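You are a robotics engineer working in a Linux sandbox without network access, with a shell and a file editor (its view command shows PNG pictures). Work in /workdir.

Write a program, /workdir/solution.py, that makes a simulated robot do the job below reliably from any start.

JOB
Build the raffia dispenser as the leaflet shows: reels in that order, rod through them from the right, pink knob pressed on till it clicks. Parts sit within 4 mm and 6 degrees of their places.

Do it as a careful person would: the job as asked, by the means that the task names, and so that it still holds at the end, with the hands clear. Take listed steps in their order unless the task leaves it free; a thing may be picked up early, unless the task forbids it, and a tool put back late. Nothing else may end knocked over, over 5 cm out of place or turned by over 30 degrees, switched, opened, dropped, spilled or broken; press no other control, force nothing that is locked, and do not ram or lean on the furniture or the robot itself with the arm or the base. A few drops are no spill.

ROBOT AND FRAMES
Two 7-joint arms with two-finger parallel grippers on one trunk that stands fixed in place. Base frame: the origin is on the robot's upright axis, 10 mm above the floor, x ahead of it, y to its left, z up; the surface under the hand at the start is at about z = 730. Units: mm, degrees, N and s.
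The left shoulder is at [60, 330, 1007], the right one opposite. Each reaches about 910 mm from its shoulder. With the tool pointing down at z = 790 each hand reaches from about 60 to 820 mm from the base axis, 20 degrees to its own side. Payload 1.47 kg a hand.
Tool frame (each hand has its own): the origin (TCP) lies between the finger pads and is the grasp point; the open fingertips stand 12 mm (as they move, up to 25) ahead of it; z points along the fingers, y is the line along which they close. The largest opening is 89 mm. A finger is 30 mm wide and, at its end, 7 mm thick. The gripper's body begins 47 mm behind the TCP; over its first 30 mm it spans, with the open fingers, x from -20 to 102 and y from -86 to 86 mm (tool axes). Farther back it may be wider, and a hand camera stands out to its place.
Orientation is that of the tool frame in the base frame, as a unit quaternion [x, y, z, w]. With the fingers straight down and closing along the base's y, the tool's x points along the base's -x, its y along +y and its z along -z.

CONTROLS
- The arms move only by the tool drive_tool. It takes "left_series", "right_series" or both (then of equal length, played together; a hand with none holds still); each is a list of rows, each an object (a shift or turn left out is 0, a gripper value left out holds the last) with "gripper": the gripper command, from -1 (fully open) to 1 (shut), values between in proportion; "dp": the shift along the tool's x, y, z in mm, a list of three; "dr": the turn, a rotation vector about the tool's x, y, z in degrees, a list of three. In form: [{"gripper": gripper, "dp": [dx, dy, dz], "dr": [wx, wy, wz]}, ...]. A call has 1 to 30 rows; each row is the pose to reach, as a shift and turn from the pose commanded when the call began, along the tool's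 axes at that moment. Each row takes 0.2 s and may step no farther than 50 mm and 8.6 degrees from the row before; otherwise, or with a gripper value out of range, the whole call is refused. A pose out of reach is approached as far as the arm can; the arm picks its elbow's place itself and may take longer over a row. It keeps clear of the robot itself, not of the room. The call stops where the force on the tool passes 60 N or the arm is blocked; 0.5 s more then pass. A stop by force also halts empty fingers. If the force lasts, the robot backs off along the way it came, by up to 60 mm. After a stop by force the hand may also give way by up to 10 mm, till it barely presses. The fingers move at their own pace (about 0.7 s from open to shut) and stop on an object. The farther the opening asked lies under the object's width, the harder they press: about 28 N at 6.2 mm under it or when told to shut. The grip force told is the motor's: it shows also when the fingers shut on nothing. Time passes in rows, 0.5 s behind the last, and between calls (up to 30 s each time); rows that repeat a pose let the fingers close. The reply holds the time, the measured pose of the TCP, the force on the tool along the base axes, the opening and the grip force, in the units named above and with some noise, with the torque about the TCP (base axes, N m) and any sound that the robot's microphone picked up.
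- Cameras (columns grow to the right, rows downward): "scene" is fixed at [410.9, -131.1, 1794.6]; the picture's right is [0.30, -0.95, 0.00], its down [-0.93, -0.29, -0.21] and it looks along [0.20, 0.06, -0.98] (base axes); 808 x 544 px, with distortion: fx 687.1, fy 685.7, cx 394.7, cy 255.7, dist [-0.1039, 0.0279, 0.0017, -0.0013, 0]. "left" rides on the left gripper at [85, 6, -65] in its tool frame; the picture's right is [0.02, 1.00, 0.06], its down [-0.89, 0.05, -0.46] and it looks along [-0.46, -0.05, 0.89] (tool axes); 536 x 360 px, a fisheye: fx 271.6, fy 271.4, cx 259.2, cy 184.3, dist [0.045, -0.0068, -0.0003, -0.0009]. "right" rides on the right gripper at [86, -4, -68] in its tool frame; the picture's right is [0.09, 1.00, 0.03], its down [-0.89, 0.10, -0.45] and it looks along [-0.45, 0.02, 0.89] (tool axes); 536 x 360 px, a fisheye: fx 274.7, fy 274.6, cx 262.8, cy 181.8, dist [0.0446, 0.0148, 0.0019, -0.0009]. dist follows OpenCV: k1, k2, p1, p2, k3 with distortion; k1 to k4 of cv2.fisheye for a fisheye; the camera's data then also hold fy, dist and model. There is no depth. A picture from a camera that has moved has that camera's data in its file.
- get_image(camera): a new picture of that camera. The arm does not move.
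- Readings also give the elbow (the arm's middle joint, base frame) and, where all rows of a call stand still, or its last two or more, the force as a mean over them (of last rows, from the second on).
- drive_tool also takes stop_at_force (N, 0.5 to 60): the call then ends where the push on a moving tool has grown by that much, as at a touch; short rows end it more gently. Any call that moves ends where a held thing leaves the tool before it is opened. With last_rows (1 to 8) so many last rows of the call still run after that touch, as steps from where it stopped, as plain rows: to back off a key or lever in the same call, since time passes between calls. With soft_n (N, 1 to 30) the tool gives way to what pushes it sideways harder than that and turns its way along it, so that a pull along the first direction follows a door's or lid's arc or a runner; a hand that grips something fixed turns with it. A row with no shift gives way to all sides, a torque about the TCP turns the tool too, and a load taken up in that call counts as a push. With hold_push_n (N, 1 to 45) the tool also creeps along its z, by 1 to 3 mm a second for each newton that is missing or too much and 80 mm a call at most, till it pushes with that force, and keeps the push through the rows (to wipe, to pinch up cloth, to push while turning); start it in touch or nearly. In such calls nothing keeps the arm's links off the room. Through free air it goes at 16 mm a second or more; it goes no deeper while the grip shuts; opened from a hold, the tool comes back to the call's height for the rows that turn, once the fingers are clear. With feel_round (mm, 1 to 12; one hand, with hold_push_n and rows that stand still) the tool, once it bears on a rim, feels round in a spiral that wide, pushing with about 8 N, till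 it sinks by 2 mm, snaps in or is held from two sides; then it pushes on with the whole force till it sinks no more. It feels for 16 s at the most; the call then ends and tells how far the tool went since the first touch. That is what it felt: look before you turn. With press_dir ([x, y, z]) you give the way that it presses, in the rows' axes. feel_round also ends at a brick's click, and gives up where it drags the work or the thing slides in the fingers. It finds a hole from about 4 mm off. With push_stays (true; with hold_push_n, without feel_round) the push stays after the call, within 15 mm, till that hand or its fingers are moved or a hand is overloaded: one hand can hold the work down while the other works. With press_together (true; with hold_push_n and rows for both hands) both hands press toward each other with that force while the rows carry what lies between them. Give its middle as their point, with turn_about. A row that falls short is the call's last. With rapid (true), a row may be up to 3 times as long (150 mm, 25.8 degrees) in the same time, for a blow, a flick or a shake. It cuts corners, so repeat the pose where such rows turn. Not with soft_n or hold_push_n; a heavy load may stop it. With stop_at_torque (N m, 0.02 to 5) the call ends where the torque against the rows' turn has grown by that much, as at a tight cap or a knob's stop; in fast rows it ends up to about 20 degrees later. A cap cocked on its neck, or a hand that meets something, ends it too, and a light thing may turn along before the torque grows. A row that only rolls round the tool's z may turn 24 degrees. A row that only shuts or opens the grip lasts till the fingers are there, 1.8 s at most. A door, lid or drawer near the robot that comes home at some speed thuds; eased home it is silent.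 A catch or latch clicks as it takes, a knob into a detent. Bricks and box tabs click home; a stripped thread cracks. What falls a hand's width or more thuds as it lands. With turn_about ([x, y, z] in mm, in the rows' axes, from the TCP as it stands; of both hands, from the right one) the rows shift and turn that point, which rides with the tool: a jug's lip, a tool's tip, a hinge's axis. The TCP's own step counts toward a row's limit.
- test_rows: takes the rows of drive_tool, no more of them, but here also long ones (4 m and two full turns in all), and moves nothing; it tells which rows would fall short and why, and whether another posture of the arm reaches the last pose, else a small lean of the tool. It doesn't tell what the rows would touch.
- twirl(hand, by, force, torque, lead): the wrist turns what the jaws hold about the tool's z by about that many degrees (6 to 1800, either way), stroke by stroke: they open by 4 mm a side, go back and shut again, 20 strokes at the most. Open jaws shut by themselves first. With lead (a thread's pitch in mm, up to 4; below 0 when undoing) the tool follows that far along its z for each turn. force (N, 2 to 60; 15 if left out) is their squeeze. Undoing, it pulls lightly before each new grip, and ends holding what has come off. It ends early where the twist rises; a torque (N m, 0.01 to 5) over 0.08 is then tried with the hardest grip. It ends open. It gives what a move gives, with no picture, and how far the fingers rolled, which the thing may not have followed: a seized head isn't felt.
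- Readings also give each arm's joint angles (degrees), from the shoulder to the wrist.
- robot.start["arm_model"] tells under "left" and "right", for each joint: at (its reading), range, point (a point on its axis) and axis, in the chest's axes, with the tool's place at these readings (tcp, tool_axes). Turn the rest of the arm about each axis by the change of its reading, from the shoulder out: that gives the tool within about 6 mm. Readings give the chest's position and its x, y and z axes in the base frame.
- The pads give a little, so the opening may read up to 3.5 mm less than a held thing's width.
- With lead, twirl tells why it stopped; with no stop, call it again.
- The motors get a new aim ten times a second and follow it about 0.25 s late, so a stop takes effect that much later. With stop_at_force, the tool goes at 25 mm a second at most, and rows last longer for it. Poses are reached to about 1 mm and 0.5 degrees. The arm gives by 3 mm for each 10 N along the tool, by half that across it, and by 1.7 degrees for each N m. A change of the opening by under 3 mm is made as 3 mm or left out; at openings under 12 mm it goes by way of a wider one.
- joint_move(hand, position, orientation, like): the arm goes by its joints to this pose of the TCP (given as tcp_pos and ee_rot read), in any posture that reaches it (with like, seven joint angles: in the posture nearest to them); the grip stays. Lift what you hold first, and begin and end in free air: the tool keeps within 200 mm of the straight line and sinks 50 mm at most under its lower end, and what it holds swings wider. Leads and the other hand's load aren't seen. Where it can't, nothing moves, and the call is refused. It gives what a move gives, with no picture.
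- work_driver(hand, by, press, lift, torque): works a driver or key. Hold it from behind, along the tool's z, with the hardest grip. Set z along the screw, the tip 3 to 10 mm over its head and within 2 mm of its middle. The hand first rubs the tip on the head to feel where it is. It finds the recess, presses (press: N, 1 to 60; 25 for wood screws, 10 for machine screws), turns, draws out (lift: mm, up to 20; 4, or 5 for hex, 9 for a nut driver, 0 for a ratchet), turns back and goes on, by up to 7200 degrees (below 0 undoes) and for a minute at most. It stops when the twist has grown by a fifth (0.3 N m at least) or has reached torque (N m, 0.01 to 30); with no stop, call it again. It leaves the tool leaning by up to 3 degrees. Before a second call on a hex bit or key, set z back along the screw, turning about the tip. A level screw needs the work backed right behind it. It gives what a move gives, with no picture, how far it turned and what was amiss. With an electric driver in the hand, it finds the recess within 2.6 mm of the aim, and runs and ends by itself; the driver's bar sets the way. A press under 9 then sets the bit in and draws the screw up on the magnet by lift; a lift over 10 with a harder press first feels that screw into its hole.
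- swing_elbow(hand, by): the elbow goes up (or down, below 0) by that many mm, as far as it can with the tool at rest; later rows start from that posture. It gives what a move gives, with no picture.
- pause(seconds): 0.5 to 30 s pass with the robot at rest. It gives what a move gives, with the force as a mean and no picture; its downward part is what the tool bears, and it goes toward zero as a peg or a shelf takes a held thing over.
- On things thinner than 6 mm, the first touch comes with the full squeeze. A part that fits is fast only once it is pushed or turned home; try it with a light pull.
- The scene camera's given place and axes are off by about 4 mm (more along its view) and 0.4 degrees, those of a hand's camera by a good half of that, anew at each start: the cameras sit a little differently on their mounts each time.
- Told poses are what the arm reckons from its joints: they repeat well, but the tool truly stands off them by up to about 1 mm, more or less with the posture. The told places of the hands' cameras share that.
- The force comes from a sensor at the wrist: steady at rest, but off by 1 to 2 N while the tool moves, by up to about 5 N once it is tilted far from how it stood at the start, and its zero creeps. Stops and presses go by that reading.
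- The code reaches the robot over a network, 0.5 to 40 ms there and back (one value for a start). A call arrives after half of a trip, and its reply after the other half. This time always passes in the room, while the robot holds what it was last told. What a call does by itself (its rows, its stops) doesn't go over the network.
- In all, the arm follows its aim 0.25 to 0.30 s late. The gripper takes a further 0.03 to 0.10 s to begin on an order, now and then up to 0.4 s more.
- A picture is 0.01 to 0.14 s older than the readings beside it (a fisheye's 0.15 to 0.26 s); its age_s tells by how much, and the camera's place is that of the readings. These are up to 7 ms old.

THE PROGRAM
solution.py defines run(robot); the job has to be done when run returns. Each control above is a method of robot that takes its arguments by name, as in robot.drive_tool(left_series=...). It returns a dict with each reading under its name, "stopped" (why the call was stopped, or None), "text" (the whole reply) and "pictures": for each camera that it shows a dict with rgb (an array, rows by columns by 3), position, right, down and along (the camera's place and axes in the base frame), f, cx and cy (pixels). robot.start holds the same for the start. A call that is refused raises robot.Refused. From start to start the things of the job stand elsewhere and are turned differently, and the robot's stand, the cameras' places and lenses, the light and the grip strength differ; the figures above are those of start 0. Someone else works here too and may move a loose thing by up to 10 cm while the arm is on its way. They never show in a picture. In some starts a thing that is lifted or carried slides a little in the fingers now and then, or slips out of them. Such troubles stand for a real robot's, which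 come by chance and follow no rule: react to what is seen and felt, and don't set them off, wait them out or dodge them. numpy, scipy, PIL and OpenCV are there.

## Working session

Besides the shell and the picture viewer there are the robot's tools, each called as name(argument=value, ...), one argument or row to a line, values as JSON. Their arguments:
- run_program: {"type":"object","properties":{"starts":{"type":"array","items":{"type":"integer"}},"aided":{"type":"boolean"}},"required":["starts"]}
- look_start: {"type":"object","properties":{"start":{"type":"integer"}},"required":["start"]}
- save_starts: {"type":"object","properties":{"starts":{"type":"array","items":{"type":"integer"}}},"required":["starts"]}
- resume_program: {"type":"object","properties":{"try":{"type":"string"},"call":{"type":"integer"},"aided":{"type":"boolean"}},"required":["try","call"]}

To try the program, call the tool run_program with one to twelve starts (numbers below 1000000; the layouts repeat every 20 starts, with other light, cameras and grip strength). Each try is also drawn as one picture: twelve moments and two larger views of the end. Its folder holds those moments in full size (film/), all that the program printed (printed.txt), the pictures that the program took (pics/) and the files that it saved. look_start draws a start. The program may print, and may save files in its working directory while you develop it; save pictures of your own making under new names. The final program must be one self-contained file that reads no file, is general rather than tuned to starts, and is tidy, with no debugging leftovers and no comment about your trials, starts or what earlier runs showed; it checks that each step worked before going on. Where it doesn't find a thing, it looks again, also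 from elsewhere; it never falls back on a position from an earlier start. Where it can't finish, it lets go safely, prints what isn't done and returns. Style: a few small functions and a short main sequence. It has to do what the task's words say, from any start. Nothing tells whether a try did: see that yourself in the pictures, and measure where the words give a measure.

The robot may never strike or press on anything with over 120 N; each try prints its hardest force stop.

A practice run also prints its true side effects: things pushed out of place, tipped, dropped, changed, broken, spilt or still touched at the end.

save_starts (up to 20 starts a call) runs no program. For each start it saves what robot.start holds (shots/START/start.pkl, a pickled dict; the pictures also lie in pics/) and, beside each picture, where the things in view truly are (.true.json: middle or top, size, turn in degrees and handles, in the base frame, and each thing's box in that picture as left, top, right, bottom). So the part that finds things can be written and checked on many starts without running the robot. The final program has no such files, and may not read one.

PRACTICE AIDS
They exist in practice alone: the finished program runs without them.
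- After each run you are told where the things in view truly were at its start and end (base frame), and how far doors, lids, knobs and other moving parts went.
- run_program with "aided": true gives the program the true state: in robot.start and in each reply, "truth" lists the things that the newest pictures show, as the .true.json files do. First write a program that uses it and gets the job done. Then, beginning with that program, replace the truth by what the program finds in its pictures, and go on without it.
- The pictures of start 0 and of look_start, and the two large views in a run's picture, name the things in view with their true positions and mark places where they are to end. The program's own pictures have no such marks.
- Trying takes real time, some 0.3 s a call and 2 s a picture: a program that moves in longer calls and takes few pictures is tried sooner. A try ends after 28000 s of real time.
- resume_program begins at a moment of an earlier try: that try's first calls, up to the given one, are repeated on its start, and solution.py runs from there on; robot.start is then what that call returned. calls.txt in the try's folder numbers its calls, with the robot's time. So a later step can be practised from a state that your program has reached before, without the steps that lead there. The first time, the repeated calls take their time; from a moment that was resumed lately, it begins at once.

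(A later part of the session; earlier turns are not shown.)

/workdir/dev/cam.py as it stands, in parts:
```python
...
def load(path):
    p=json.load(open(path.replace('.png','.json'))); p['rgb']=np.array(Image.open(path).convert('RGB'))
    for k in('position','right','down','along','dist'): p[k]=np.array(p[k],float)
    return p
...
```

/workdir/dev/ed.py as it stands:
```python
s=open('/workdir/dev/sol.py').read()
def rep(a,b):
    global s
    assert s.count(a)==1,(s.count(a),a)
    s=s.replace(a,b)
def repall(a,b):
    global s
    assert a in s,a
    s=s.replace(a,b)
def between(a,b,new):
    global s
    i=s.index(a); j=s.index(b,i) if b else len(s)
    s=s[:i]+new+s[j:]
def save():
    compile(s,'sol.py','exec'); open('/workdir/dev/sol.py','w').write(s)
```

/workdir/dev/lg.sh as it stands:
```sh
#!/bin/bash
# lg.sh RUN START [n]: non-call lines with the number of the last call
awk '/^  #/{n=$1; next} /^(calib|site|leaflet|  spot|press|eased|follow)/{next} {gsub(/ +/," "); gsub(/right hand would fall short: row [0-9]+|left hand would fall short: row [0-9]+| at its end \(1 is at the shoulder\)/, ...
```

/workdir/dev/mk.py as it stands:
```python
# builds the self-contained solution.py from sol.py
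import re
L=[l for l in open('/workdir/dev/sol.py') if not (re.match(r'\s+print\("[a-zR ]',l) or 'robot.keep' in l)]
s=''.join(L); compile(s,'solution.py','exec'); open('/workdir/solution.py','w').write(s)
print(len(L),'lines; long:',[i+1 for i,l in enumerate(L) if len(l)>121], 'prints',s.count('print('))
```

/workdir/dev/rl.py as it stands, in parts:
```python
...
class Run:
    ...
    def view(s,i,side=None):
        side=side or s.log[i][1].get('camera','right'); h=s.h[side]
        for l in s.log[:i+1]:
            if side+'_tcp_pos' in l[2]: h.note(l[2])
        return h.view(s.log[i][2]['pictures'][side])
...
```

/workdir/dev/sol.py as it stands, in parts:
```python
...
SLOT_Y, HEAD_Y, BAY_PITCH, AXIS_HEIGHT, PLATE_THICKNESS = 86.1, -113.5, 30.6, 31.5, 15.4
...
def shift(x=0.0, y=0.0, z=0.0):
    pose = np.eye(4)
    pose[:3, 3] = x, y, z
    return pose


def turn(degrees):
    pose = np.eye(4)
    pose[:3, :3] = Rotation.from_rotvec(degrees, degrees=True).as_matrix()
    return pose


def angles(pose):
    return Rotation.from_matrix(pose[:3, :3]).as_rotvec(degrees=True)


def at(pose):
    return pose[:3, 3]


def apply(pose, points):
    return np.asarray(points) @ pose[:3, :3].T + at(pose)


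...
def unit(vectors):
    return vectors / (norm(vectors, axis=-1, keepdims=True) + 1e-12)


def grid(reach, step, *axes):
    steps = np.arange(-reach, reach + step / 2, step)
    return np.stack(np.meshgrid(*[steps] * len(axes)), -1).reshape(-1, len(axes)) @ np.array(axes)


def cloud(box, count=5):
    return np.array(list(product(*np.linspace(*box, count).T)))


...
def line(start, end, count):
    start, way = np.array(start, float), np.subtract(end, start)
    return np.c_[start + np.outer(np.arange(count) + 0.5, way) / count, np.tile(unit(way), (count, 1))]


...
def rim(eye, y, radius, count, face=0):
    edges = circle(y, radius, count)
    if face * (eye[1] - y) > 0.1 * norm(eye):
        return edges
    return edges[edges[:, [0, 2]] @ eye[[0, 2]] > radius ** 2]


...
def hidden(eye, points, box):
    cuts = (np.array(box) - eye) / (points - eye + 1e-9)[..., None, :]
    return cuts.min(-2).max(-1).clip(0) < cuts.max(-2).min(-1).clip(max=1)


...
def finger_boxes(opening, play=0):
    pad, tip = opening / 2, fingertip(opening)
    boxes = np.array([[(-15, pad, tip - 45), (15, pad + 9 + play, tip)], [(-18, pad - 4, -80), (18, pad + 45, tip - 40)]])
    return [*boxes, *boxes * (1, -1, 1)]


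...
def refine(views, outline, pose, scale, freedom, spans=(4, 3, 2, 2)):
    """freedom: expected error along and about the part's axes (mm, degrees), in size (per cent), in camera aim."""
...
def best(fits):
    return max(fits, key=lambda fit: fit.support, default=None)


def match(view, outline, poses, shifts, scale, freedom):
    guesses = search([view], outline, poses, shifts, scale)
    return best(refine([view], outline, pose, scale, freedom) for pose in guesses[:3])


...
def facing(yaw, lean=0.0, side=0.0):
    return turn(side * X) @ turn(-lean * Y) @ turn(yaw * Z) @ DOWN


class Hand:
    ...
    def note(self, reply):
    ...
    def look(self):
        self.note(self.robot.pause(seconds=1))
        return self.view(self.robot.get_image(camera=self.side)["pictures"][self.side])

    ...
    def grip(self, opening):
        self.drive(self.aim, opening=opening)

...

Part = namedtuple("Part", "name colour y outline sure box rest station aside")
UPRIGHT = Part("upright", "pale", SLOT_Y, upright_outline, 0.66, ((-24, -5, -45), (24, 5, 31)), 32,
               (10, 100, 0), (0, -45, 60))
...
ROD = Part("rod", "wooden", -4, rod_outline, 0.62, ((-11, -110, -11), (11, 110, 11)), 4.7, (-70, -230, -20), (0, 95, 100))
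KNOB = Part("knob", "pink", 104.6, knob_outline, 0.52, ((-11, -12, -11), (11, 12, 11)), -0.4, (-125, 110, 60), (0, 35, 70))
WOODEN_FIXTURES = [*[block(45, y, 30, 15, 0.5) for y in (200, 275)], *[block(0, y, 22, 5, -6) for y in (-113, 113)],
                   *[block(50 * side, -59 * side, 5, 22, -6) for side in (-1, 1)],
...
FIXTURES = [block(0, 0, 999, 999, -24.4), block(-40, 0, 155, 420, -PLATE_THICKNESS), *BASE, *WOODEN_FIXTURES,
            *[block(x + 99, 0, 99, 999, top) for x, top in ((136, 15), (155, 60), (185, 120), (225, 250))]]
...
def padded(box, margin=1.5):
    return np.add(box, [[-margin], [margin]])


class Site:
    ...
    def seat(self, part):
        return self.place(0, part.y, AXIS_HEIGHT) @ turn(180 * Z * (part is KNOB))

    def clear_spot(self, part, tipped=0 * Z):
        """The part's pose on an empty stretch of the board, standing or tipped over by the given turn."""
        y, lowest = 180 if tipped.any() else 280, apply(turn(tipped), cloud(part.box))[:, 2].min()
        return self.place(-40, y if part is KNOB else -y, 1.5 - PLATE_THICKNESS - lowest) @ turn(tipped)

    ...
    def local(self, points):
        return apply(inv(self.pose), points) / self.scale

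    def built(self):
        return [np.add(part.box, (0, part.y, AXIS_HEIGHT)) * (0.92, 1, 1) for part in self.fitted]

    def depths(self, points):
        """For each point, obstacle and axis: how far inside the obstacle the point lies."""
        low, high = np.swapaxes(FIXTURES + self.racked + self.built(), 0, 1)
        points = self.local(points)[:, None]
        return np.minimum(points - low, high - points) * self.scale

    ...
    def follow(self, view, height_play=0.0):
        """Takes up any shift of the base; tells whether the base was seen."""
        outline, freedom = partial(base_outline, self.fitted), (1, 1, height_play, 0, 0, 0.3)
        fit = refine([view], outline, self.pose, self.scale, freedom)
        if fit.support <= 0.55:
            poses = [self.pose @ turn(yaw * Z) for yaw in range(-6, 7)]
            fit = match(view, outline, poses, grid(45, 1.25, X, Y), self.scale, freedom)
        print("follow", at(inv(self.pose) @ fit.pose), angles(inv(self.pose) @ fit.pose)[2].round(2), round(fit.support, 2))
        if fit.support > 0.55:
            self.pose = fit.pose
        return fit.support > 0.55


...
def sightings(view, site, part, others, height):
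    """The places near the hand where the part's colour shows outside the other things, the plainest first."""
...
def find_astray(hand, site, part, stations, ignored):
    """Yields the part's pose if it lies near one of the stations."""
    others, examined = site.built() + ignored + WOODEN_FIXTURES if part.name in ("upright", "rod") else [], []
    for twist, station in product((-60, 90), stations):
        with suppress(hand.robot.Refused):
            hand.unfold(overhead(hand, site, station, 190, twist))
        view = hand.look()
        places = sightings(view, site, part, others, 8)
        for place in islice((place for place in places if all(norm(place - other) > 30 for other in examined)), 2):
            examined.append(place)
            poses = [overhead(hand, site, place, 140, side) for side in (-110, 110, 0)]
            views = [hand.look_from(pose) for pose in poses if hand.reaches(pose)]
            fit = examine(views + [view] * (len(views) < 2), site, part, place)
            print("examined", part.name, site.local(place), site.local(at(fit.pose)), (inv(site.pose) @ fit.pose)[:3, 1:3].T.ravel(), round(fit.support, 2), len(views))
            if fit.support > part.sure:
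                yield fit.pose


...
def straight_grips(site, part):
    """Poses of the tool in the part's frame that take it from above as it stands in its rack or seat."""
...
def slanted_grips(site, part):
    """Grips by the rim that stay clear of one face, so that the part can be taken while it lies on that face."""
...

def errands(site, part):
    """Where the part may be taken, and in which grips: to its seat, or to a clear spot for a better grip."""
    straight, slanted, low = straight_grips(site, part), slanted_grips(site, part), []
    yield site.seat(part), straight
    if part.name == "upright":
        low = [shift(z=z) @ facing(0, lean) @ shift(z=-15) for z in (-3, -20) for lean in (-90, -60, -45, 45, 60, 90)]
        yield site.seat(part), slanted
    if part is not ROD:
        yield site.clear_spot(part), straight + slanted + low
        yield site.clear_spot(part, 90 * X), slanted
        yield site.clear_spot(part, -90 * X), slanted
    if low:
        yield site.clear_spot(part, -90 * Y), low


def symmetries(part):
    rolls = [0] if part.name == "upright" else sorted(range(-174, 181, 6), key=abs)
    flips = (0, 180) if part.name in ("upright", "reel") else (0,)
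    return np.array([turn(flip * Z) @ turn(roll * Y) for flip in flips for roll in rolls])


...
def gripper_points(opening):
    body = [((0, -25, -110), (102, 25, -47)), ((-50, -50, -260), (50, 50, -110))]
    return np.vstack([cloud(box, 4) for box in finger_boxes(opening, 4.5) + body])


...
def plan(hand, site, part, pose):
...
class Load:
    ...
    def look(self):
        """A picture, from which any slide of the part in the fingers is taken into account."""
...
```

```bash
cd /workdir; python - <<'E'
import cv2,numpy as np
ims=[cv2.imread('runs/024_start127/film/'+n) for n in ('08_308s.png','09_384s.png')]
print(ims[0].shape)
cv2.imwrite('dev/a.png',np.hstack(ims))
E
cat dev/rl.py; sed -n 220,230p runs/024_start127/calls.txt | cut -c1-200
```

```text
(400, 640, 3)
from sol import *; import io,contextlib,pickle,types,glob,sys; from ortho import sheet
np.set_printoptions(precision=2,suppress=True,linewidth=200)
class Run:
    def __init__(s,n,k='*'):
        s.dir=glob.glob('/workdir/runs/%03d_start%s'%(n,k))[0]; s.log=[l for l in pickle.load(open(s.dir+'/log.pkl','rb')) if not isinstance(l[2],str)]; st=s.log[0][2]; s.h={}
        for side in('left','right'):
            with contextlib.redirect_stdout(io.StringIO()): s.h[side]=Hand(types.SimpleNamespace(start=st),side)
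    def view(s,i,side=None):
        side=side or s.log[i][1].get('camera','right'); h=s.h[side]
        for l in s.log[:i+1]:
            if side+'_tcp_pos' in l[2]: h.note(l[2])
        return h.view(s.log[i][2]['pictures'][side])
    def pics(s): return [i for i,l in enumerate(s.log) if l[0]=='get_image']
def show(v,outline,pose,scale,k=3,pad=25,g=.7,txt=''):
    pts,ac=trace(v,outline,pose,scale); uv=v.pixels(apply(pose,pts)); h,w=v.rgb.shape[:2]
    if len(pts)<2: return v.rgb.astype(np.uint8)
    x0,y0=np.clip(uv.min(0)-pad,0,[w-20,h-20]).astype(int); x1,y1=np.clip(uv.max(0)+pad,20,[w,h]).astype(int)
    im=cv2.resize((255*(v.rgb[y0:y1,x0:x1]/255.)**g).astype(np.uint8),None,fx=k,fy=k,interpolation=cv2.INTER_CUBIC)
    d=nearest_edges(v,uv,ac,2)
    for u,e in zip(uv,d): cv2.circle(im,tuple(np.round(((u-[x0,y0]+.5)*k-.5)*16).astype(int)),16,(0,255,0) if abs(e)<.7 else (255,0,0),-1,cv2.LINE_AA,4)
    cv2.putText(im,txt,(3,14),0,.5,(255,255,0))
    return im
def site_of(r):
    v=[r.view(i) for i in r.pics()[:4]]; h=types.SimpleNamespace(unfold=lambda p:0,look=lambda:v.pop(0),look_from=lambda p:v.pop(0))
    import io,contextlib
    with contextlib.redirect_stdout(io.StringIO()): s=survey(h,np.eye(4))
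    r.h['right'].mount=h.mount; return s
def runs(n):
    for d in sorted(glob.glob('/workdir/runs/%03d_*'%n)): yield Run(n,d.split('start')[-1])
220 352.5 s get_image
221 354.0 s drive_tool
222 355.1 s drive_tool
223 359.1 s drive_tool
224 360.2 s pause
225 360.9 s drive_tool
226 362.1 s drive_tool
227 364.1 s drive_tool
228 366.3 s drive_tool
229 372.2 s joint_move
230 373.7 s pause
```

View /workdir/dev/a.png

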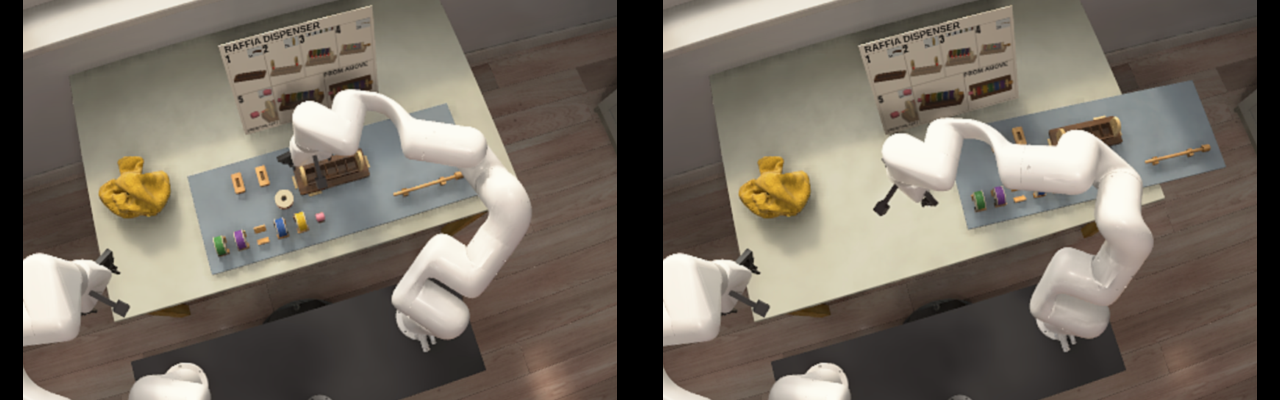

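```bash
cd /workdir/dev; cat > t30.py <<'E'
from rl import *
r=Run(24,127); d=pickle.load(open(r.dir+'/2.pkl','rb')); site=d[6]; h=r.h['right']
print(at(site.pose),angles(site.pose),site.scale,[p.name for p in site.fitted])
h.note(r.log[222][2]); a=h.pose; h.note(r.log[223][2]); b=h.pose
rows=r.log[223][1]['right_series']
print(len(rows), r.log[223][2]['text'][-600:])
for row in rows:
    p=a@shift(*row['dp'])@turn(row['dr'])
    L=inv(site.pose)@p
    pts=apply(p,gripper_points(53)); loc=site.local(pts)
    cam=site.local(apply(p,[(86,-4,-68),(102,0,-47),(0,86,-47),(0,-86,-47)]))
    print(site.local(at(p)).round(),L[:3,0],L[:3,1],L[:3,2],cam.round().ravel())
print(site.local(at(b)))
E
python t30.py
```

```text
[ 521.34 -221.13  758.15] [ 0.    0.   -0.11] 0.964991010511584 ['upright', 'upright']
17 _gripper_force: 0.1
left_joint angles: [22.7, -46.7, -21.2, 136.7, -15.4, 88.3, -126.7]
left_elbow: [-98.1, 417.0, 1242.9]
right_tcp_pos: [482.4, -470.8, 839.6]
right_ee_rot: [0.612, -0.611, 0.358, 0.352]
right_force: [0.4, 6.6, 1.9]
right_torque: [-0.06, 0.0, 0.17]
right_opening: 53.2
right_gripper_force: 27.2
right_joint angles: [-12.9, 18.7, 20.2, 131.1, -72.8, 73.0, 148.5]
right_elbow: [201.1, -344.1, 1269.0]
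right joints allow a turn about the tool's z of: [20.0, -320.0]
chest position: [0.2, 0.2, 1006.9]
chest axes: [[1.0, -0.0001, -0.0001], [0.0001, 1.0, -0.0002], [0.0001, 0.0002, 1.0]]
[-37. 128.  81.] [ 0.66 -0.62 -0.42] [-0.65 -0.75  0.09] [-0.37  0.22 -0.9 ] [ 51.  60. 107.  51.  51.  80. -77.  50. 133.  39. 184. 117.]
[-37. 103.  81.] [ 0.64 -0.68 -0.35] [-0.68 -0.72  0.15] [-0.35  0.14 -0.93] [ 48.  35. 115.  48.  24.  89. -81.  32. 139.  41. 160. 113.]
[-37.  79.  81.] [ 0.62 -0.73 -0.27] [-0.71 -0.68  0.2 ] [-0.33  0.06 -0.94] [ 45.  12. 123.  45.  -2.  98. -84.  15. 145.  42. 136. 109.]
[-37.  54.  81.] [ 0.6  -0.78 -0.18] [-0.74 -0.63  0.25] [-0.31 -0.01 -0.95] [ 41. -12. 131.  41. -27. 108. -88.  -1. 149.  43. 111. 105.]
[-38.  30.  81.] [ 0.57 -0.81 -0.09] [-0.77 -0.57  0.28] [-0.28 -0.09 -0.95] [ 37. -34. 139.  37. -52. 118. -92. -17. 153.  45.  85. 102.]
[-38.   5.  81.] [ 0.54 -0.84  0.  ] [-0.8  -0.52  0.31] [-0.26 -0.17 -0.95] [ 32. -55. 147.  32. -75. 127. -96. -33. 155.  46.  60.  99.]
[-38. -19.  81.] [ 0.51 -0.85  0.1 ] [-0.83 -0.46  0.33] [-0.24 -0.25 -0.94] [  28.  -76.  154.   28.  -98.  137. -100.  -48.  156.   47.   34.   97.]
[-38. -44.  81.] [ 0.47 -0.86  0.19] [-0.85 -0.4   0.33] [-0.21 -0.32 -0.92] [  23.  -96.  162.   22. -119.  146. -104.  -63.  156.   48.    7.   96.]
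[-38. -68.  81.] [ 0.43 -0.85  0.29] [-0.88 -0.34  0.33] [-0.19 -0.4  -0.9 ] [  17. -115.  168.   17. -139.  155. -108.  -79.  154.   49.  -19.   95.]
[-38. -93.  81.] [ 0.39 -0.84  0.38] [-0.91 -0.28  0.32] [-0.16 -0.47 -0.87] [  11. -133.  175.   11. -159.  163. -111.  -95.  152.   50.  -45.   95.]
[ -39. -117.   81.] [ 0.34 -0.81  0.47] [-0.93 -0.22  0.3 ] [-0.14 -0.54 -0.83] [   5. -151.  180.    4. -177.  171. -115. -111.  148.   51.  -71.   95.]
[ -39. -142.   81.] [ 0.29 -0.78  0.55] [-0.95 -0.17  0.26] [-0.11 -0.6  -0.79] [  -1. -168.  185.   -2. -195.  178. -118. -127.  143.   51.  -97.   96.]
[ -39. -166.   81.] [ 0.24 -0.74  0.63] [-0.97 -0.12  0.22] [-0.09 -0.67 -0.74] [  -7. -185.  189.   -9. -212.  184. -121. -145.  137.   52. -123.   97.]
[ -39. -191.   81.] [ 0.18 -0.69  0.7 ] [-0.98 -0.08  0.18] [-0.07 -0.72 -0.69] [ -14. -201.  191.  -17. -228.  189. -123. -163.  130.   52. -149.   99.]
[ -39. -215.   81.] [ 0.12 -0.63  0.77] [-0.99 -0.04  0.12] [-0.04 -0.78 -0.63] [ -21. -217.  193.  -24. -244.  193. -126. -181.  122.   51. -174.  101.]
[ -39. -240.   81.] [ 0.06 -0.57  0.82] [-1.   -0.02  0.06] [-0.02 -0.82 -0.57] [ -28. -232.  194.  -32. -260.  195. -127. -201.  114.   51. -198.  103.]
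[ -40. -264.   81.] [-0.   -0.5   0.87] [-1.  0. -0.] [-0.   -0.87 -0.5 ] [ -35. -248.  193.  -40. -275.  197. -129. -222.  105.   50. -222.  105.]
[ -39.87 -258.8    84.4 ]
```

```bash
cd /workdir/dev; cat > t30.py <<'E'
from rl import *
r=Run(24,127); d=pickle.load(open(r.dir+'/2.pkl','rb')); site=d[6]; h=r.h['right']
for i,l in enumerate(r.log[:230]):
    if l[0]=='drive_tool' and l[1].get('stop_at_force')==7 and l[2]['stopped'] and i>100:
        h.note(r.log[i-1][2]); a=h.pose; row=l[1]['right_series'][-1]; g=a@shift(*row['dp'])@turn(row['dr'])
        h.note(l[2]); p=h.pose; L=inv(site.pose)@p
        print(i,site.local(at(p)),'goal',site.local(at(g)),L[:3,0],L[:3,1],L[:3,2],l[2]['right_force'],l[2]['right_torque'],h.opening)
        for b in finger_boxes(h.opening)+[((0, -25, -110), (102, 25, -47))]:
            q=site.local(apply(p,cloud(b,12))); dp=site.depths(apply(p,cloud(b,12))).min(2); k=np.unravel_index(dp.argmax(),dp.shape)
            print('   ',q[q[:,2].argmin()],dp.max().round(1),q[k[0]],k[1])
E
python t30.py; cd ..; dev/lg.sh 24 127 | sed -n 20,50p
```

```text
157 [-33.17 148.47  35.9 ] goal [-33.59 148.31  11.51] [-0.49  0.49  0.72] [0.71 0.71 0.  ] [-0.51  0.51 -0.69] [-0.1, 0.7, -0.1] [-0.03, 0.06, 0.04] 62.8
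    [-13.03 174.44  10.46] -16.5 [ -2.13 176.72  16.37] 5
    [  6.65 148.84  36.96] -25.1 [ 38.24 117.16  80.04] 31
    [-65.59 121.78  10.27] -13.0 [-35.29 104.59  42.64] 31
    [-69.34  72.71  36.69] 2.1 [-19.5  88.1  60.3] 31
    [-26.7  105.29  69.62] -10.8 [-23.68 102.26  73.74] 31
187 [-37.31 146.7   28.55] goal [-37.83 145.77  11.75] [-0.32  0.66  0.68] [ 0.89  0.46 -0.02] [-0.32  0.6  -0.73] [-0.9, 0.5, 0.6] [-0.06, -0.03, -0.05] 62.8
    [ -1.7  168.08   2.16] -16.1 [ -1.71 168.53  14.14] 5
    [ 45.86 158.15  29.71] -9.5 [ 18.92 100.97  71.79] 31
    [-67.87 134.08   3.38] -13.3 [-86.24 150.18  24.75] 23
    [-49.8  108.99  31.47] -9.3 [-91.44 109.89  50.59] 23
    [  1.45 129.23  63.71] -11.2 [-32.42 102.71  73.07] 31
#101 insert upright [0. 0. 0.] 0.1
#105 check upright [0.87 0.05 0.52] [-0.12 -0. 0.16] 0.88
#105 KEEP 2 105
#112 close reel [-124.76 249.38 14.51] [0. 0. 0.37] 0.74
#112 plan 0 [0 0] [0. 0.] [(0, 15), (0, 40)]
#120 gripped reel [ 0.52 0.24 -0.4 ] [ 0.2 -0. -0.05] 0.53
#123 RETRY reel the part slipped out of the fingers
#128 check reel [-0.28 1.29 -0.11] [-0. -0. 0.06] 0.22
#131 check reel [-0.75 0.21 -0.17] [ 0.05 0. -0.05] 0.52
#152 truth [-44. 157. -2.] tilt 180 err [ 0.1 0.1 -1. ]
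#152 examined reel [-23.14 133.98 8. ] [-43.96 157.52 -3.22] [ 0.01 -0.02 1. -0.26 0.96 0.02] 0.65 3
#152 plan 16 [49 0] [2.79 2.2 ] [(46, 75), (45, 79)]
#157 RETRY reel the fingers missed the reel
#162 check reel [-0.7 -1.44 -0.63] [0.17 0. 0.18] 0.27
#165 check reel [-0.71 0.2 -0.51] [ 0.08 -0. -0. ] 0.5
#182 truth [-44. 157. -2.] tilt 180 err [-0.2 -0.3 -0.9]
#182 examined reel [-60.69 180.99 8. ] [-44.39 157.08 -3.11] [ 0. 0.03 1. 0.7 0.71 -0.02] 0.57 3
#182 plan 16 [35 0] [2.46 2.2 ] [(44, 56), (45, 79)]
#187 RETRY reel the fingers missed the reel
#192 check reel [-1.55 1.79 -0.37] [-0.2 0. -0.26] 0.39
#195 check reel [-0.62 -0.01 -0.12] [ 0.12 0. -0.19] 0.5
#212 truth [-44. 157. -2.] tilt 180 err [-0.2 -0.4 -0.7]
#212 examined reel [-59.51 181.12 8. ] [-44.57 156.91 -2.96] [ 0. 0.03 1. 0.7 0.71 -0.02] 0.56 3
#212 plan 21 [27 0] [1.61 3.75] [(29, -100), (60, -101)]
#220 gripped reel [-0.45 -0.07 0.06] [0.55 0. 0.72] 0.8
#223 RETRY reel the right hand did not get where it should
#231 check reel [0.56 0.59 0.26] [-0.14 -0. -0. ] 0.38
#266 truth [ -67. -276. 12.] tilt 90 err [-0.5 -0.4 -1.3]
#266 examined reel [ -62.53 -305. 8. ] [ -67.3 -276.3 10.93] [-0.1 0.99 0. 0. -0. 1. ] 0.67 3
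#266 plan 0 [0 0] [0. 0.] [(0, 87), (0, 40)]
#271 RETRY reel the fingers missed the reel
```

```bash
cd /workdir/dev; cat > e.py <<'E'
from ed import *
rep('''        low, high = np.swapaxes(FIXTURES + self.racked + self.built(), 0, 1)
        points = self.local(points)[:, None]
        return np.minimum(points - low, high - points) * self.scale''',
'''        low, high = np.swapaxes(FIXTURES + self.racked + self.built(), 0, 1)
        points = self.local(points)[:, None]
        return np.minimum(points - low + 999 * Z, high - points) * self.scale''')
rep('''"""For each point, obstacle and axis: how far inside the obstacle the point lies."""''',
    '''"""For each point and obstacle: how far the point lies within its sides, along x and y, and under its top."""''')
rep('''    return np.vstack([cloud(box, 4) for box in finger_boxes(opening, 4.5) + body])''',
'''    palm = [grid(1, 0.25, half * X, 42 * Y) + z * Z for half, z in ((20, -47), (40, -75), (45, -93))]
    return np.vstack(palm + [cloud(box, 4) for box in finger_boxes(opening, 4.5) + body])''')
between('def errands(','def symmetries','''def face_grips(part):
    """Grips by the two faces, for a part that lies too close to something to be taken by its rim."""
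    spots = product((-3, -20), (-90, -60, -45, 45, 60, 90)) if part.name == "upright" else [(5, 0)]
    return [shift(z=z) @ facing(0, lean) @ shift(z=-15) for z, lean in spots]


def errands(site, part):
    """Where the part may be taken, and in which grips: to its seat, or to a clear spot for a better grip."""
    straight, slanted = straight_grips(site, part), slanted_grips(site, part)
    yield site.seat(part), straight
    if part.name == "upright":
        yield site.seat(part), slanted
    if part is not ROD:
        yield site.clear_spot(part), straight + slanted + face_grips(part)
        yield site.clear_spot(part, 90 * X), slanted
        yield site.clear_spot(part, -90 * X), slanted
    if part.name == "upright":
        yield site.clear_spot(part, -90 * Y), face_grips(part)


''')
rep('''        if fit.support <= 0.55:
            poses = [self.pose @ turn(yaw * Z) for yaw in range(-6, 7)]
            fit = match(view, outline, poses, grid(45, 1.25, X, Y), self.scale, freedom)
''','''        poses = [self.pose @ turn(yaw * Z) for yaw in range(-6, 7)]
        for reach, step in (45, 1.25), (110, 2):
            if fit.support <= 0.55:
                fit = match(view, outline, poses, grid(reach, step, X, Y), self.scale, freedom)
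''')
save()
E
python e.py; cat t22.py; awk 'length>120{print FILENAME":"NR": "$0}' sol.py
```

```text
from rl import *
import time,re
def case(n,k,pk,name='upright',idx=-1):
    r=Run(n,k); R=r.h['right']; R.reaches=lambda *a:True; site=pickle.load(open(r.dir+'/%d.pkl'%pk,'rb'))[6]; site.racked=[b for b in RACKED if b.mean(0)[1]!=275]
    l=[l for l in open(r.dir+'/out.txt') if l.startswith('examined') and float(l.split()[-2])>.66][idx]; v=list(map(float,re.findall(r'-?\d+\.?\d*',l)))
    y,z=unit(np.array(v[6:9])),unit(np.array(v[9:12])); P=np.eye(4); P[:3,:3]=Rotation.from_matrix(np.c_[np.cross(y,z),y,z]).as_matrix(); t=time.time()
    try: g,p,tg=plan(R,site,UPRIGHT._replace(y=-SLOT_Y),site.place(*v[3:6])@P); print(site.local(at(tg)),tg[2,2].round(2),round(time.time()-t))
    except Failure as e: print(e)
case(23,71,0); case(23,120,0,idx=0); case(16,63,0)
sol.py:135:             edges += [line((side * x, -76, z), (side * x, 76, z), 12) for x, z in ((25.9, 0), (26.1, 14.2), (22.1, 14.3))]
sol.py:197:     boxes = np.array([[(-15, pad, tip - 45), (15, pad + 9 + play, tip)], [(-18, pad - 4, -80), (18, pad + 45, tip - 40)]])
sol.py:374:             rough = best(match(shape, plate_outline, poses, grid(30, 2.5, X, Y), size, freedom) for size in (0.88, 0.95, 1.02))
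sol.py:519: ROD = Part("rod", "wooden", -4, rod_outline, 0.62, ((-11, -110, -11), (11, 110, 11)), 4.7, (-70, -230, -20), (0, 95, 100))
sol.py:520: KNOB = Part("knob", "pink", 104.6, knob_outline, 0.52, ((-11, -12, -11), (11, 12, 11)), -0.4, (-125, 110, 60), (0, 35, 70))
sol.py:581:         print("follow", at(inv(self.pose) @ fit.pose), angles(inv(self.pose) @ fit.pose)[2].round(2), round(fit.support, 2))
sol.py:588:     """Measures the base from several sides, which also gives the kit's size and the camera's aim; None if they differ."""
sol.py:594:     system = np.vstack([np.c_[np.eye(3), (at(view.camera) - at(fit.pose)) / fit.scale] for view, fit in zip(views, fits)])
sol.py:656:         near = (abs(points[:, :2] + (32, 0)) < (168, 440 if others else 650)).all(1) & (norm(points - eye, axis=1) < 460)
sol.py:671:     fits = [match(view, part.outline, [shift(*place) @ turn(angles(site.pose))], grid(24, 1.5, X, Y), site.scale, freedom)
sol.py:680:             print("close", part.name, site.local(at(fit.pose)), angles(inv(site.pose) @ fit.pose), round(fit.support, 2))
sol.py:733:             print("examined", part.name, site.local(place), site.local(at(fit.pose)), (inv(site.pose) @ fit.pose)[:3, 1:3].T.ravel(), round(fit.support, 2), len(views))
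sol.py:837:             print("plan", grip, ways, costs[[0, 1], ways, grip], [(round(np.degrees(np.arccos(-t[2, 2].clip(-1)))), round(hand.twist(t))) for t in route[1::3]])
sol.py:863:         fit = refine([view], part.outline, view.tool @ inv(self.grip), site.scale, (1, 1, 1, 0.4, 0.4, 0.7), (6, 4, 3, 2, 2))
sol.py:912:         print("held", part.name, choice, np.array([f.support for f in fits]), at(inv(pose) @ fits[choice].pose), angles(inv(pose) @ fits[choice].pose))
sol.py:1032:         print("press", np.array([hand.force @ along for hand in hands]), *[at(hand.pose) - home for hand, home in zip(hands, homes)])
sol.py:1034:     print("eased", np.array([hand.force @ along for hand in hands]), *[at(hand.pose) - home for hand, home in zip(hands, homes)])
```

```bash
cd /workdir/dev; grep -n "face_grips\|999 \* Z\|palm\|(110, 2)" sol.py; ls ../runs | tail -3
```

```text
567:        return np.minimum(points - low + 999 * Z, high - points) * self.scale
578:        for reach, step in (45, 1.25), (110, 2):
776:def face_grips(part):
789:        yield site.clear_spot(part), straight + slanted + face_grips(part)
793:        yield site.clear_spot(part, -90 * Y), face_grips(part)
805:    palm = [grid(1, 0.25, half * X, 42 * Y) + z * Z for half, z in ((20, -47), (40, -75), (45, -93))]
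806:    return np.vstack(palm + [cloud(box, 4) for box in finger_boxes(opening, 4.5) + body])
024_start127
024_start130
024_start139
```

```bash
cd /workdir/dev; cat > e.py <<'E'
from ed import *
rep('''            edges += [line((side * x, -76, z), (side * x, 76, z), 12) for x, z in ((25.9, 0), (26.1, 14.2), (22.1, 14.3))]''',
'''            ridges = (25.9, 0), (26.1, 14.2), (22.1, 14.3)
            edges += [line((side * x, -76, z), (side * x, 76, z), 12) for x, z in ridges]''')
rep('''    boxes = np.array([[(-15, pad, tip - 45), (15, pad + 9 + play, tip)], [(-18, pad - 4, -80), (18, pad + 45, tip - 40)]])''',
'''    boxes = np.array([[(-15, pad, tip - 45), (15, pad + 9 + play, tip)],
                      [(-18, pad - 4, -80), (18, pad + 45, tip - 40)]])''')
rep('''            rough = best(match(shape, plate_outline, poses, grid(30, 2.5, X, Y), size, freedom) for size in (0.88, 0.95, 1.02))''',
'''            rough = best(match(shape, plate_outline, poses, grid(30, 2.5, X, Y), size, freedom)
                         for size in (0.88, 0.95, 1.02))''')
between('UPRIGHT = Part(','WOODEN_FIXTURES =','''UPRIGHT = Part("upright", "pale", SLOT_Y, upright_outline, sure=0.66, box=((-24, -5, -45), (24, 5, 31)),
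               rest=32, station=(10, 100, 0), aside=(0, -45, 60))
REEL = Part("reel", None, 0, reel_outline, sure=0.5, box=((-27, -13, -27), (27, 13, 27)),
            rest=14.3, station=(-30, 170, 0), aside=(0, -25, 65))
ROD = Part("rod", "wooden", -4, rod_outline, sure=0.62, box=((-11, -110, -11), (11, 110, 11)),
           rest=4.7, station=(-70, -230, -20), aside=(0, 95, 100))
KNOB = Part("knob", "pink", 104.6, knob_outline, sure=0.52, box=((-11, -12, -11), (11, 12, 11)),
            rest=-0.4, station=(-125, 110, 60), aside=(0, 35, 70))
''')
rep('''Part = namedtuple("Part", "name colour y outline sure box rest station aside")''',
'''# Sizes are in mm for a kit of scale 1; places are taken from the middle of the base's top, with y along the axle.
# y: the seat along the axle; sure: the share of the outline that must show; rest: the height in the rack;
# station (x, y, yaw) and aside (from the part): where the hand goes for a first and for a close look.
Part = namedtuple("Part", "name colour y outline sure box rest station aside")''')
rep('''    """Measures the base from several sides, which also gives the kit's size and the camera's aim; None if they differ."""''',
'''    """Measures the base, the kit's size and the camera's aim from several views; None if these disagree."""''')
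rep('''    system = np.vstack([np.c_[np.eye(3), (at(view.camera) - at(fit.pose)) / fit.scale] for view, fit in zip(views, fits)])
    *middle, scale = np.linalg.lstsq(system, np.concatenate([at(view.camera) for view in views]), rcond=None)[0]''',
'''    eyes = [at(view.camera) for view in views]
    system = np.vstack([np.c_[np.eye(3), (eye - at(fit.pose)) / fit.scale] for eye, fit in zip(eyes, fits)])
    *middle, scale = np.linalg.lstsq(system, np.concatenate(eyes), rcond=None)[0]''')
rep('''        near = (abs(points[:, :2] + (32, 0)) < (168, 440 if others else 650)).all(1) & (norm(points - eye, axis=1) < 460)
        mask[mask] = np.all([near] + [~hidden(eye, points, padded(box, 4)) for box in others], 0)''',
'''        on_bench = (abs(points[:, :2] + (32, 0)) < (168, 440 if others else 650)).all(1)
        near = norm(points - eye, axis=1) < 460
        mask[mask] = np.all([on_bench, near] + [~hidden(eye, points, padded(box, 4)) for box in others], 0)''')
rep('''    fits = [match(view, part.outline, [shift(*place) @ turn(angles(site.pose))], grid(24, 1.5, X, Y), site.scale, freedom)
            for place in sightings(view, site, part, others, part.rest)]''',
'''    guesses = [shift(*place) @ turn(angles(site.pose)) for place in sightings(view, site, part, others, part.rest)]
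    fits = [match(view, part.outline, [guess], grid(24, 1.5, X, Y), site.scale, freedom) for guess in guesses]''')
rep('''        view = hand.look()
        fit = refine([view], part.outline, view.tool @ inv(self.grip), site.scale, (1, 1, 1, 0.4, 0.4, 0.7), (6, 4, 3, 2, 2))''',
'''        view, freedom = hand.look(), (1, 1, 1, 0.4, 0.4, 0.7)
        fit = refine([view], part.outline, view.tool @ inv(self.grip), site.scale, freedom, (6, 4, 3, 2, 2))''')
save()
E
python e.py; python mk.py; cat > t31.py <<'E'
from rl import *
import time,re
def case(n,k,pk,part,gone,idx=0):
    r=Run(n,k); R=r.h['right']; R.reaches=lambda *a:True; site=pickle.load(open(r.dir+'/%d.pkl'%pk,'rb'))[6]; site.racked=[b for b in site.racked if b.mean(0)[1]!=gone]
    l=[l for l in open(r.dir+'/out.txt') if l.startswith('examined') and float(l.split()[-2])>part.sure][idx]; v=list(map(float,re.findall(r'-?\d+\.?\d*',l))); print(l[:110])
    y,z=unit(np.array(v[6:9])),unit(np.array(v[9:12])); P=np.eye(4); P[:3,:3]=Rotation.from_matrix(np.c_[np.cross(y,z),y,z]).as_matrix(); t=time.time()
    try: g,p,tg=plan(R,site,part,site.place(*v[3:6])@P); print(site.local(at(tg)),tg[2,2].round(2),round(time.time()-t))
    except Failure as e: print(e)
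case(24,127,2,REEL._replace(y=61),250)
U=UPRIGHT._replace(y=-SLOT_Y)
case(23,71,0,U,275,-1); case(23,120,0,U,275); case(16,63,0,U,275,-1)
E
python t31.py; cd ..; dev/lg.sh 24 139 | grep -n "close\|exam\|KEEP\|RETRY\|plan" | tail -24; ls runs/024_start139
```

```text
1138 lines; long: [] prints 4
examined upright [-25.23 137.06   8.  ] [-31.54 137.6    7.84] [ 0.05 -1.    0.   -1.   -0.05  0.01] 0.77 3

plan 0 [31  0] [0.31 0.  ] [(7, -147), (0, 40)]
[-0.  61.  31.5] 1.0 1
examined upright [ 38.18 152.94   8.  ] [ 37.03 166.22  20.18] [-0.98  0.18  0.03  0.17  0.88  0.45] 0.79 3

plan 93 [1 1] [0.88 2.7 ] [(18, 20), (45, -2)]
[ -40.  -280.    31.1] 1.0 0
examined upright [ 43.82 171.09   8.  ] [ 35.63 177.49  27.3 ] [ 0.04  1.   -0.01 -0.01  0.01  1.  ] 0.79 3

plan 2 [0 0] [0.97 1.  ] [(29, 29), (30, 51)]
[  0.  -86.1  31.5] 1.0 0
examined upright [ 73.47 118.07  32.  ] [ 87.31 114.04   8.34] [-0.03  1.   -0.    1.    0.03 -0.  ] 0.9 2

plan 5 [0 1] [0.  0.5] [(0, 129), (0, -22)]
[ -40.  -180.    10.1] 0.0 1
1:#16 KEEP 0 16
2:#23 close upright [ 45. 275.12 31.84] [0. 0. 0.09] 0.81
3:#23 plan 16 [0 0] [0.29 0.29] [(16, 116), (16, 144)]
8:#43 KEEP 1 43
9:#50 close upright [ 45.14 200.22 31.76] [ 0. 0. -0.1] 0.84
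10:#50 plan 13 [0 0] [0.03 0.02] [(4, 121), (4, 128)]
15:#69 KEEP 2 69
16:#76 close reel [-124.23 250.58 14.61] [ 0. 0. -0.16] 0.67
17:#76 plan 0 [0 0] [0. 0.] [(0, 19), (0, 41)]
20:#90 RETRY reel the part slipped out of the fingers
22:#95 KEEP 3 95
23:#102 close reel [-125.49 130.3 14.67] [ 0. 0. -0.01] 0.65
24:#102 plan 0 [0 0] [0. 0.] [(0, 29), (0, 43)]
27:#117 RETRY reel the part slipped out of the fingers
29:#122 KEEP 4 122
30:#129 close reel [-125.53 369.93 14.54] [0. 0. 0.25] 0.73
31:#129 plan 0 [0 0] [-0. 0.] [(0, 12), (0, 46)]
33:#140 RETRY reel the part slipped out of the fingers
37:#165 examined reel [-68.4 197.1 8. ] [-68.41 199.41 12.93] [-0.06 1. -0.02 -0. 0.02 1. ] 0.68 3
42:#165 RETRY reel it lies where the fingers cannot get at it
45:#184 close reel [-68.39 200.65 13.99] [0. 0. 3.12] 0.68
50:#184 RETRY reel it lies where the fingers cannot get at it
0.pkl
1.pkl
2.pkl
3.pkl
4.pkl
calls.txt
film
film.png
log.pkl
out.txt
pics
printed.txt
solution.py
```

```bash
cd /workdir/dev; sed -i "s/l.startswith('examined')/l.startswith('examined '+part.name)/; /^U=/,\$d" t31.py; echo "case(24,139,4,REEL._replace(y=0),370)" >> t31.py; python t31.py; cp sol.py sol_v8.py; python mk.py; grep -n "print(" ../solution.py
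```

```text
examined reel [-23.14 133.98   8.  ] [-43.96 157.52  -3.22] [ 0.01 -0.02  1.   -0.26  0.96  0.02] 0.65 3

plan 21 [17  0] [1.85 3.75] [(30, -11), (60, -101)]
[ -40.  -280.    13.1] 1.0 4
examined reel [-68.4 197.1   8. ] [-68.41 199.41  12.93] [-0.06  1.   -0.02 -0.    0.02  1.  ] 0.68 3

plan 30 [ 0 60] [0.  0.5] [(1, 120), (0, -16)]
[ -40.  -280.    13.1] 1.0 3
1138 lines; long: [] prints 4
362:def footprint(view, patch, height):
373:        pose, length, width = footprint(view, patch, BENCH)
666:        pose, extent, width = footprint(view, patch, site.height(height))
1138:        print("Not finished: %s. Still to be fitted: %s." % (failure, ", ".join(missing) or "nothing"))
```

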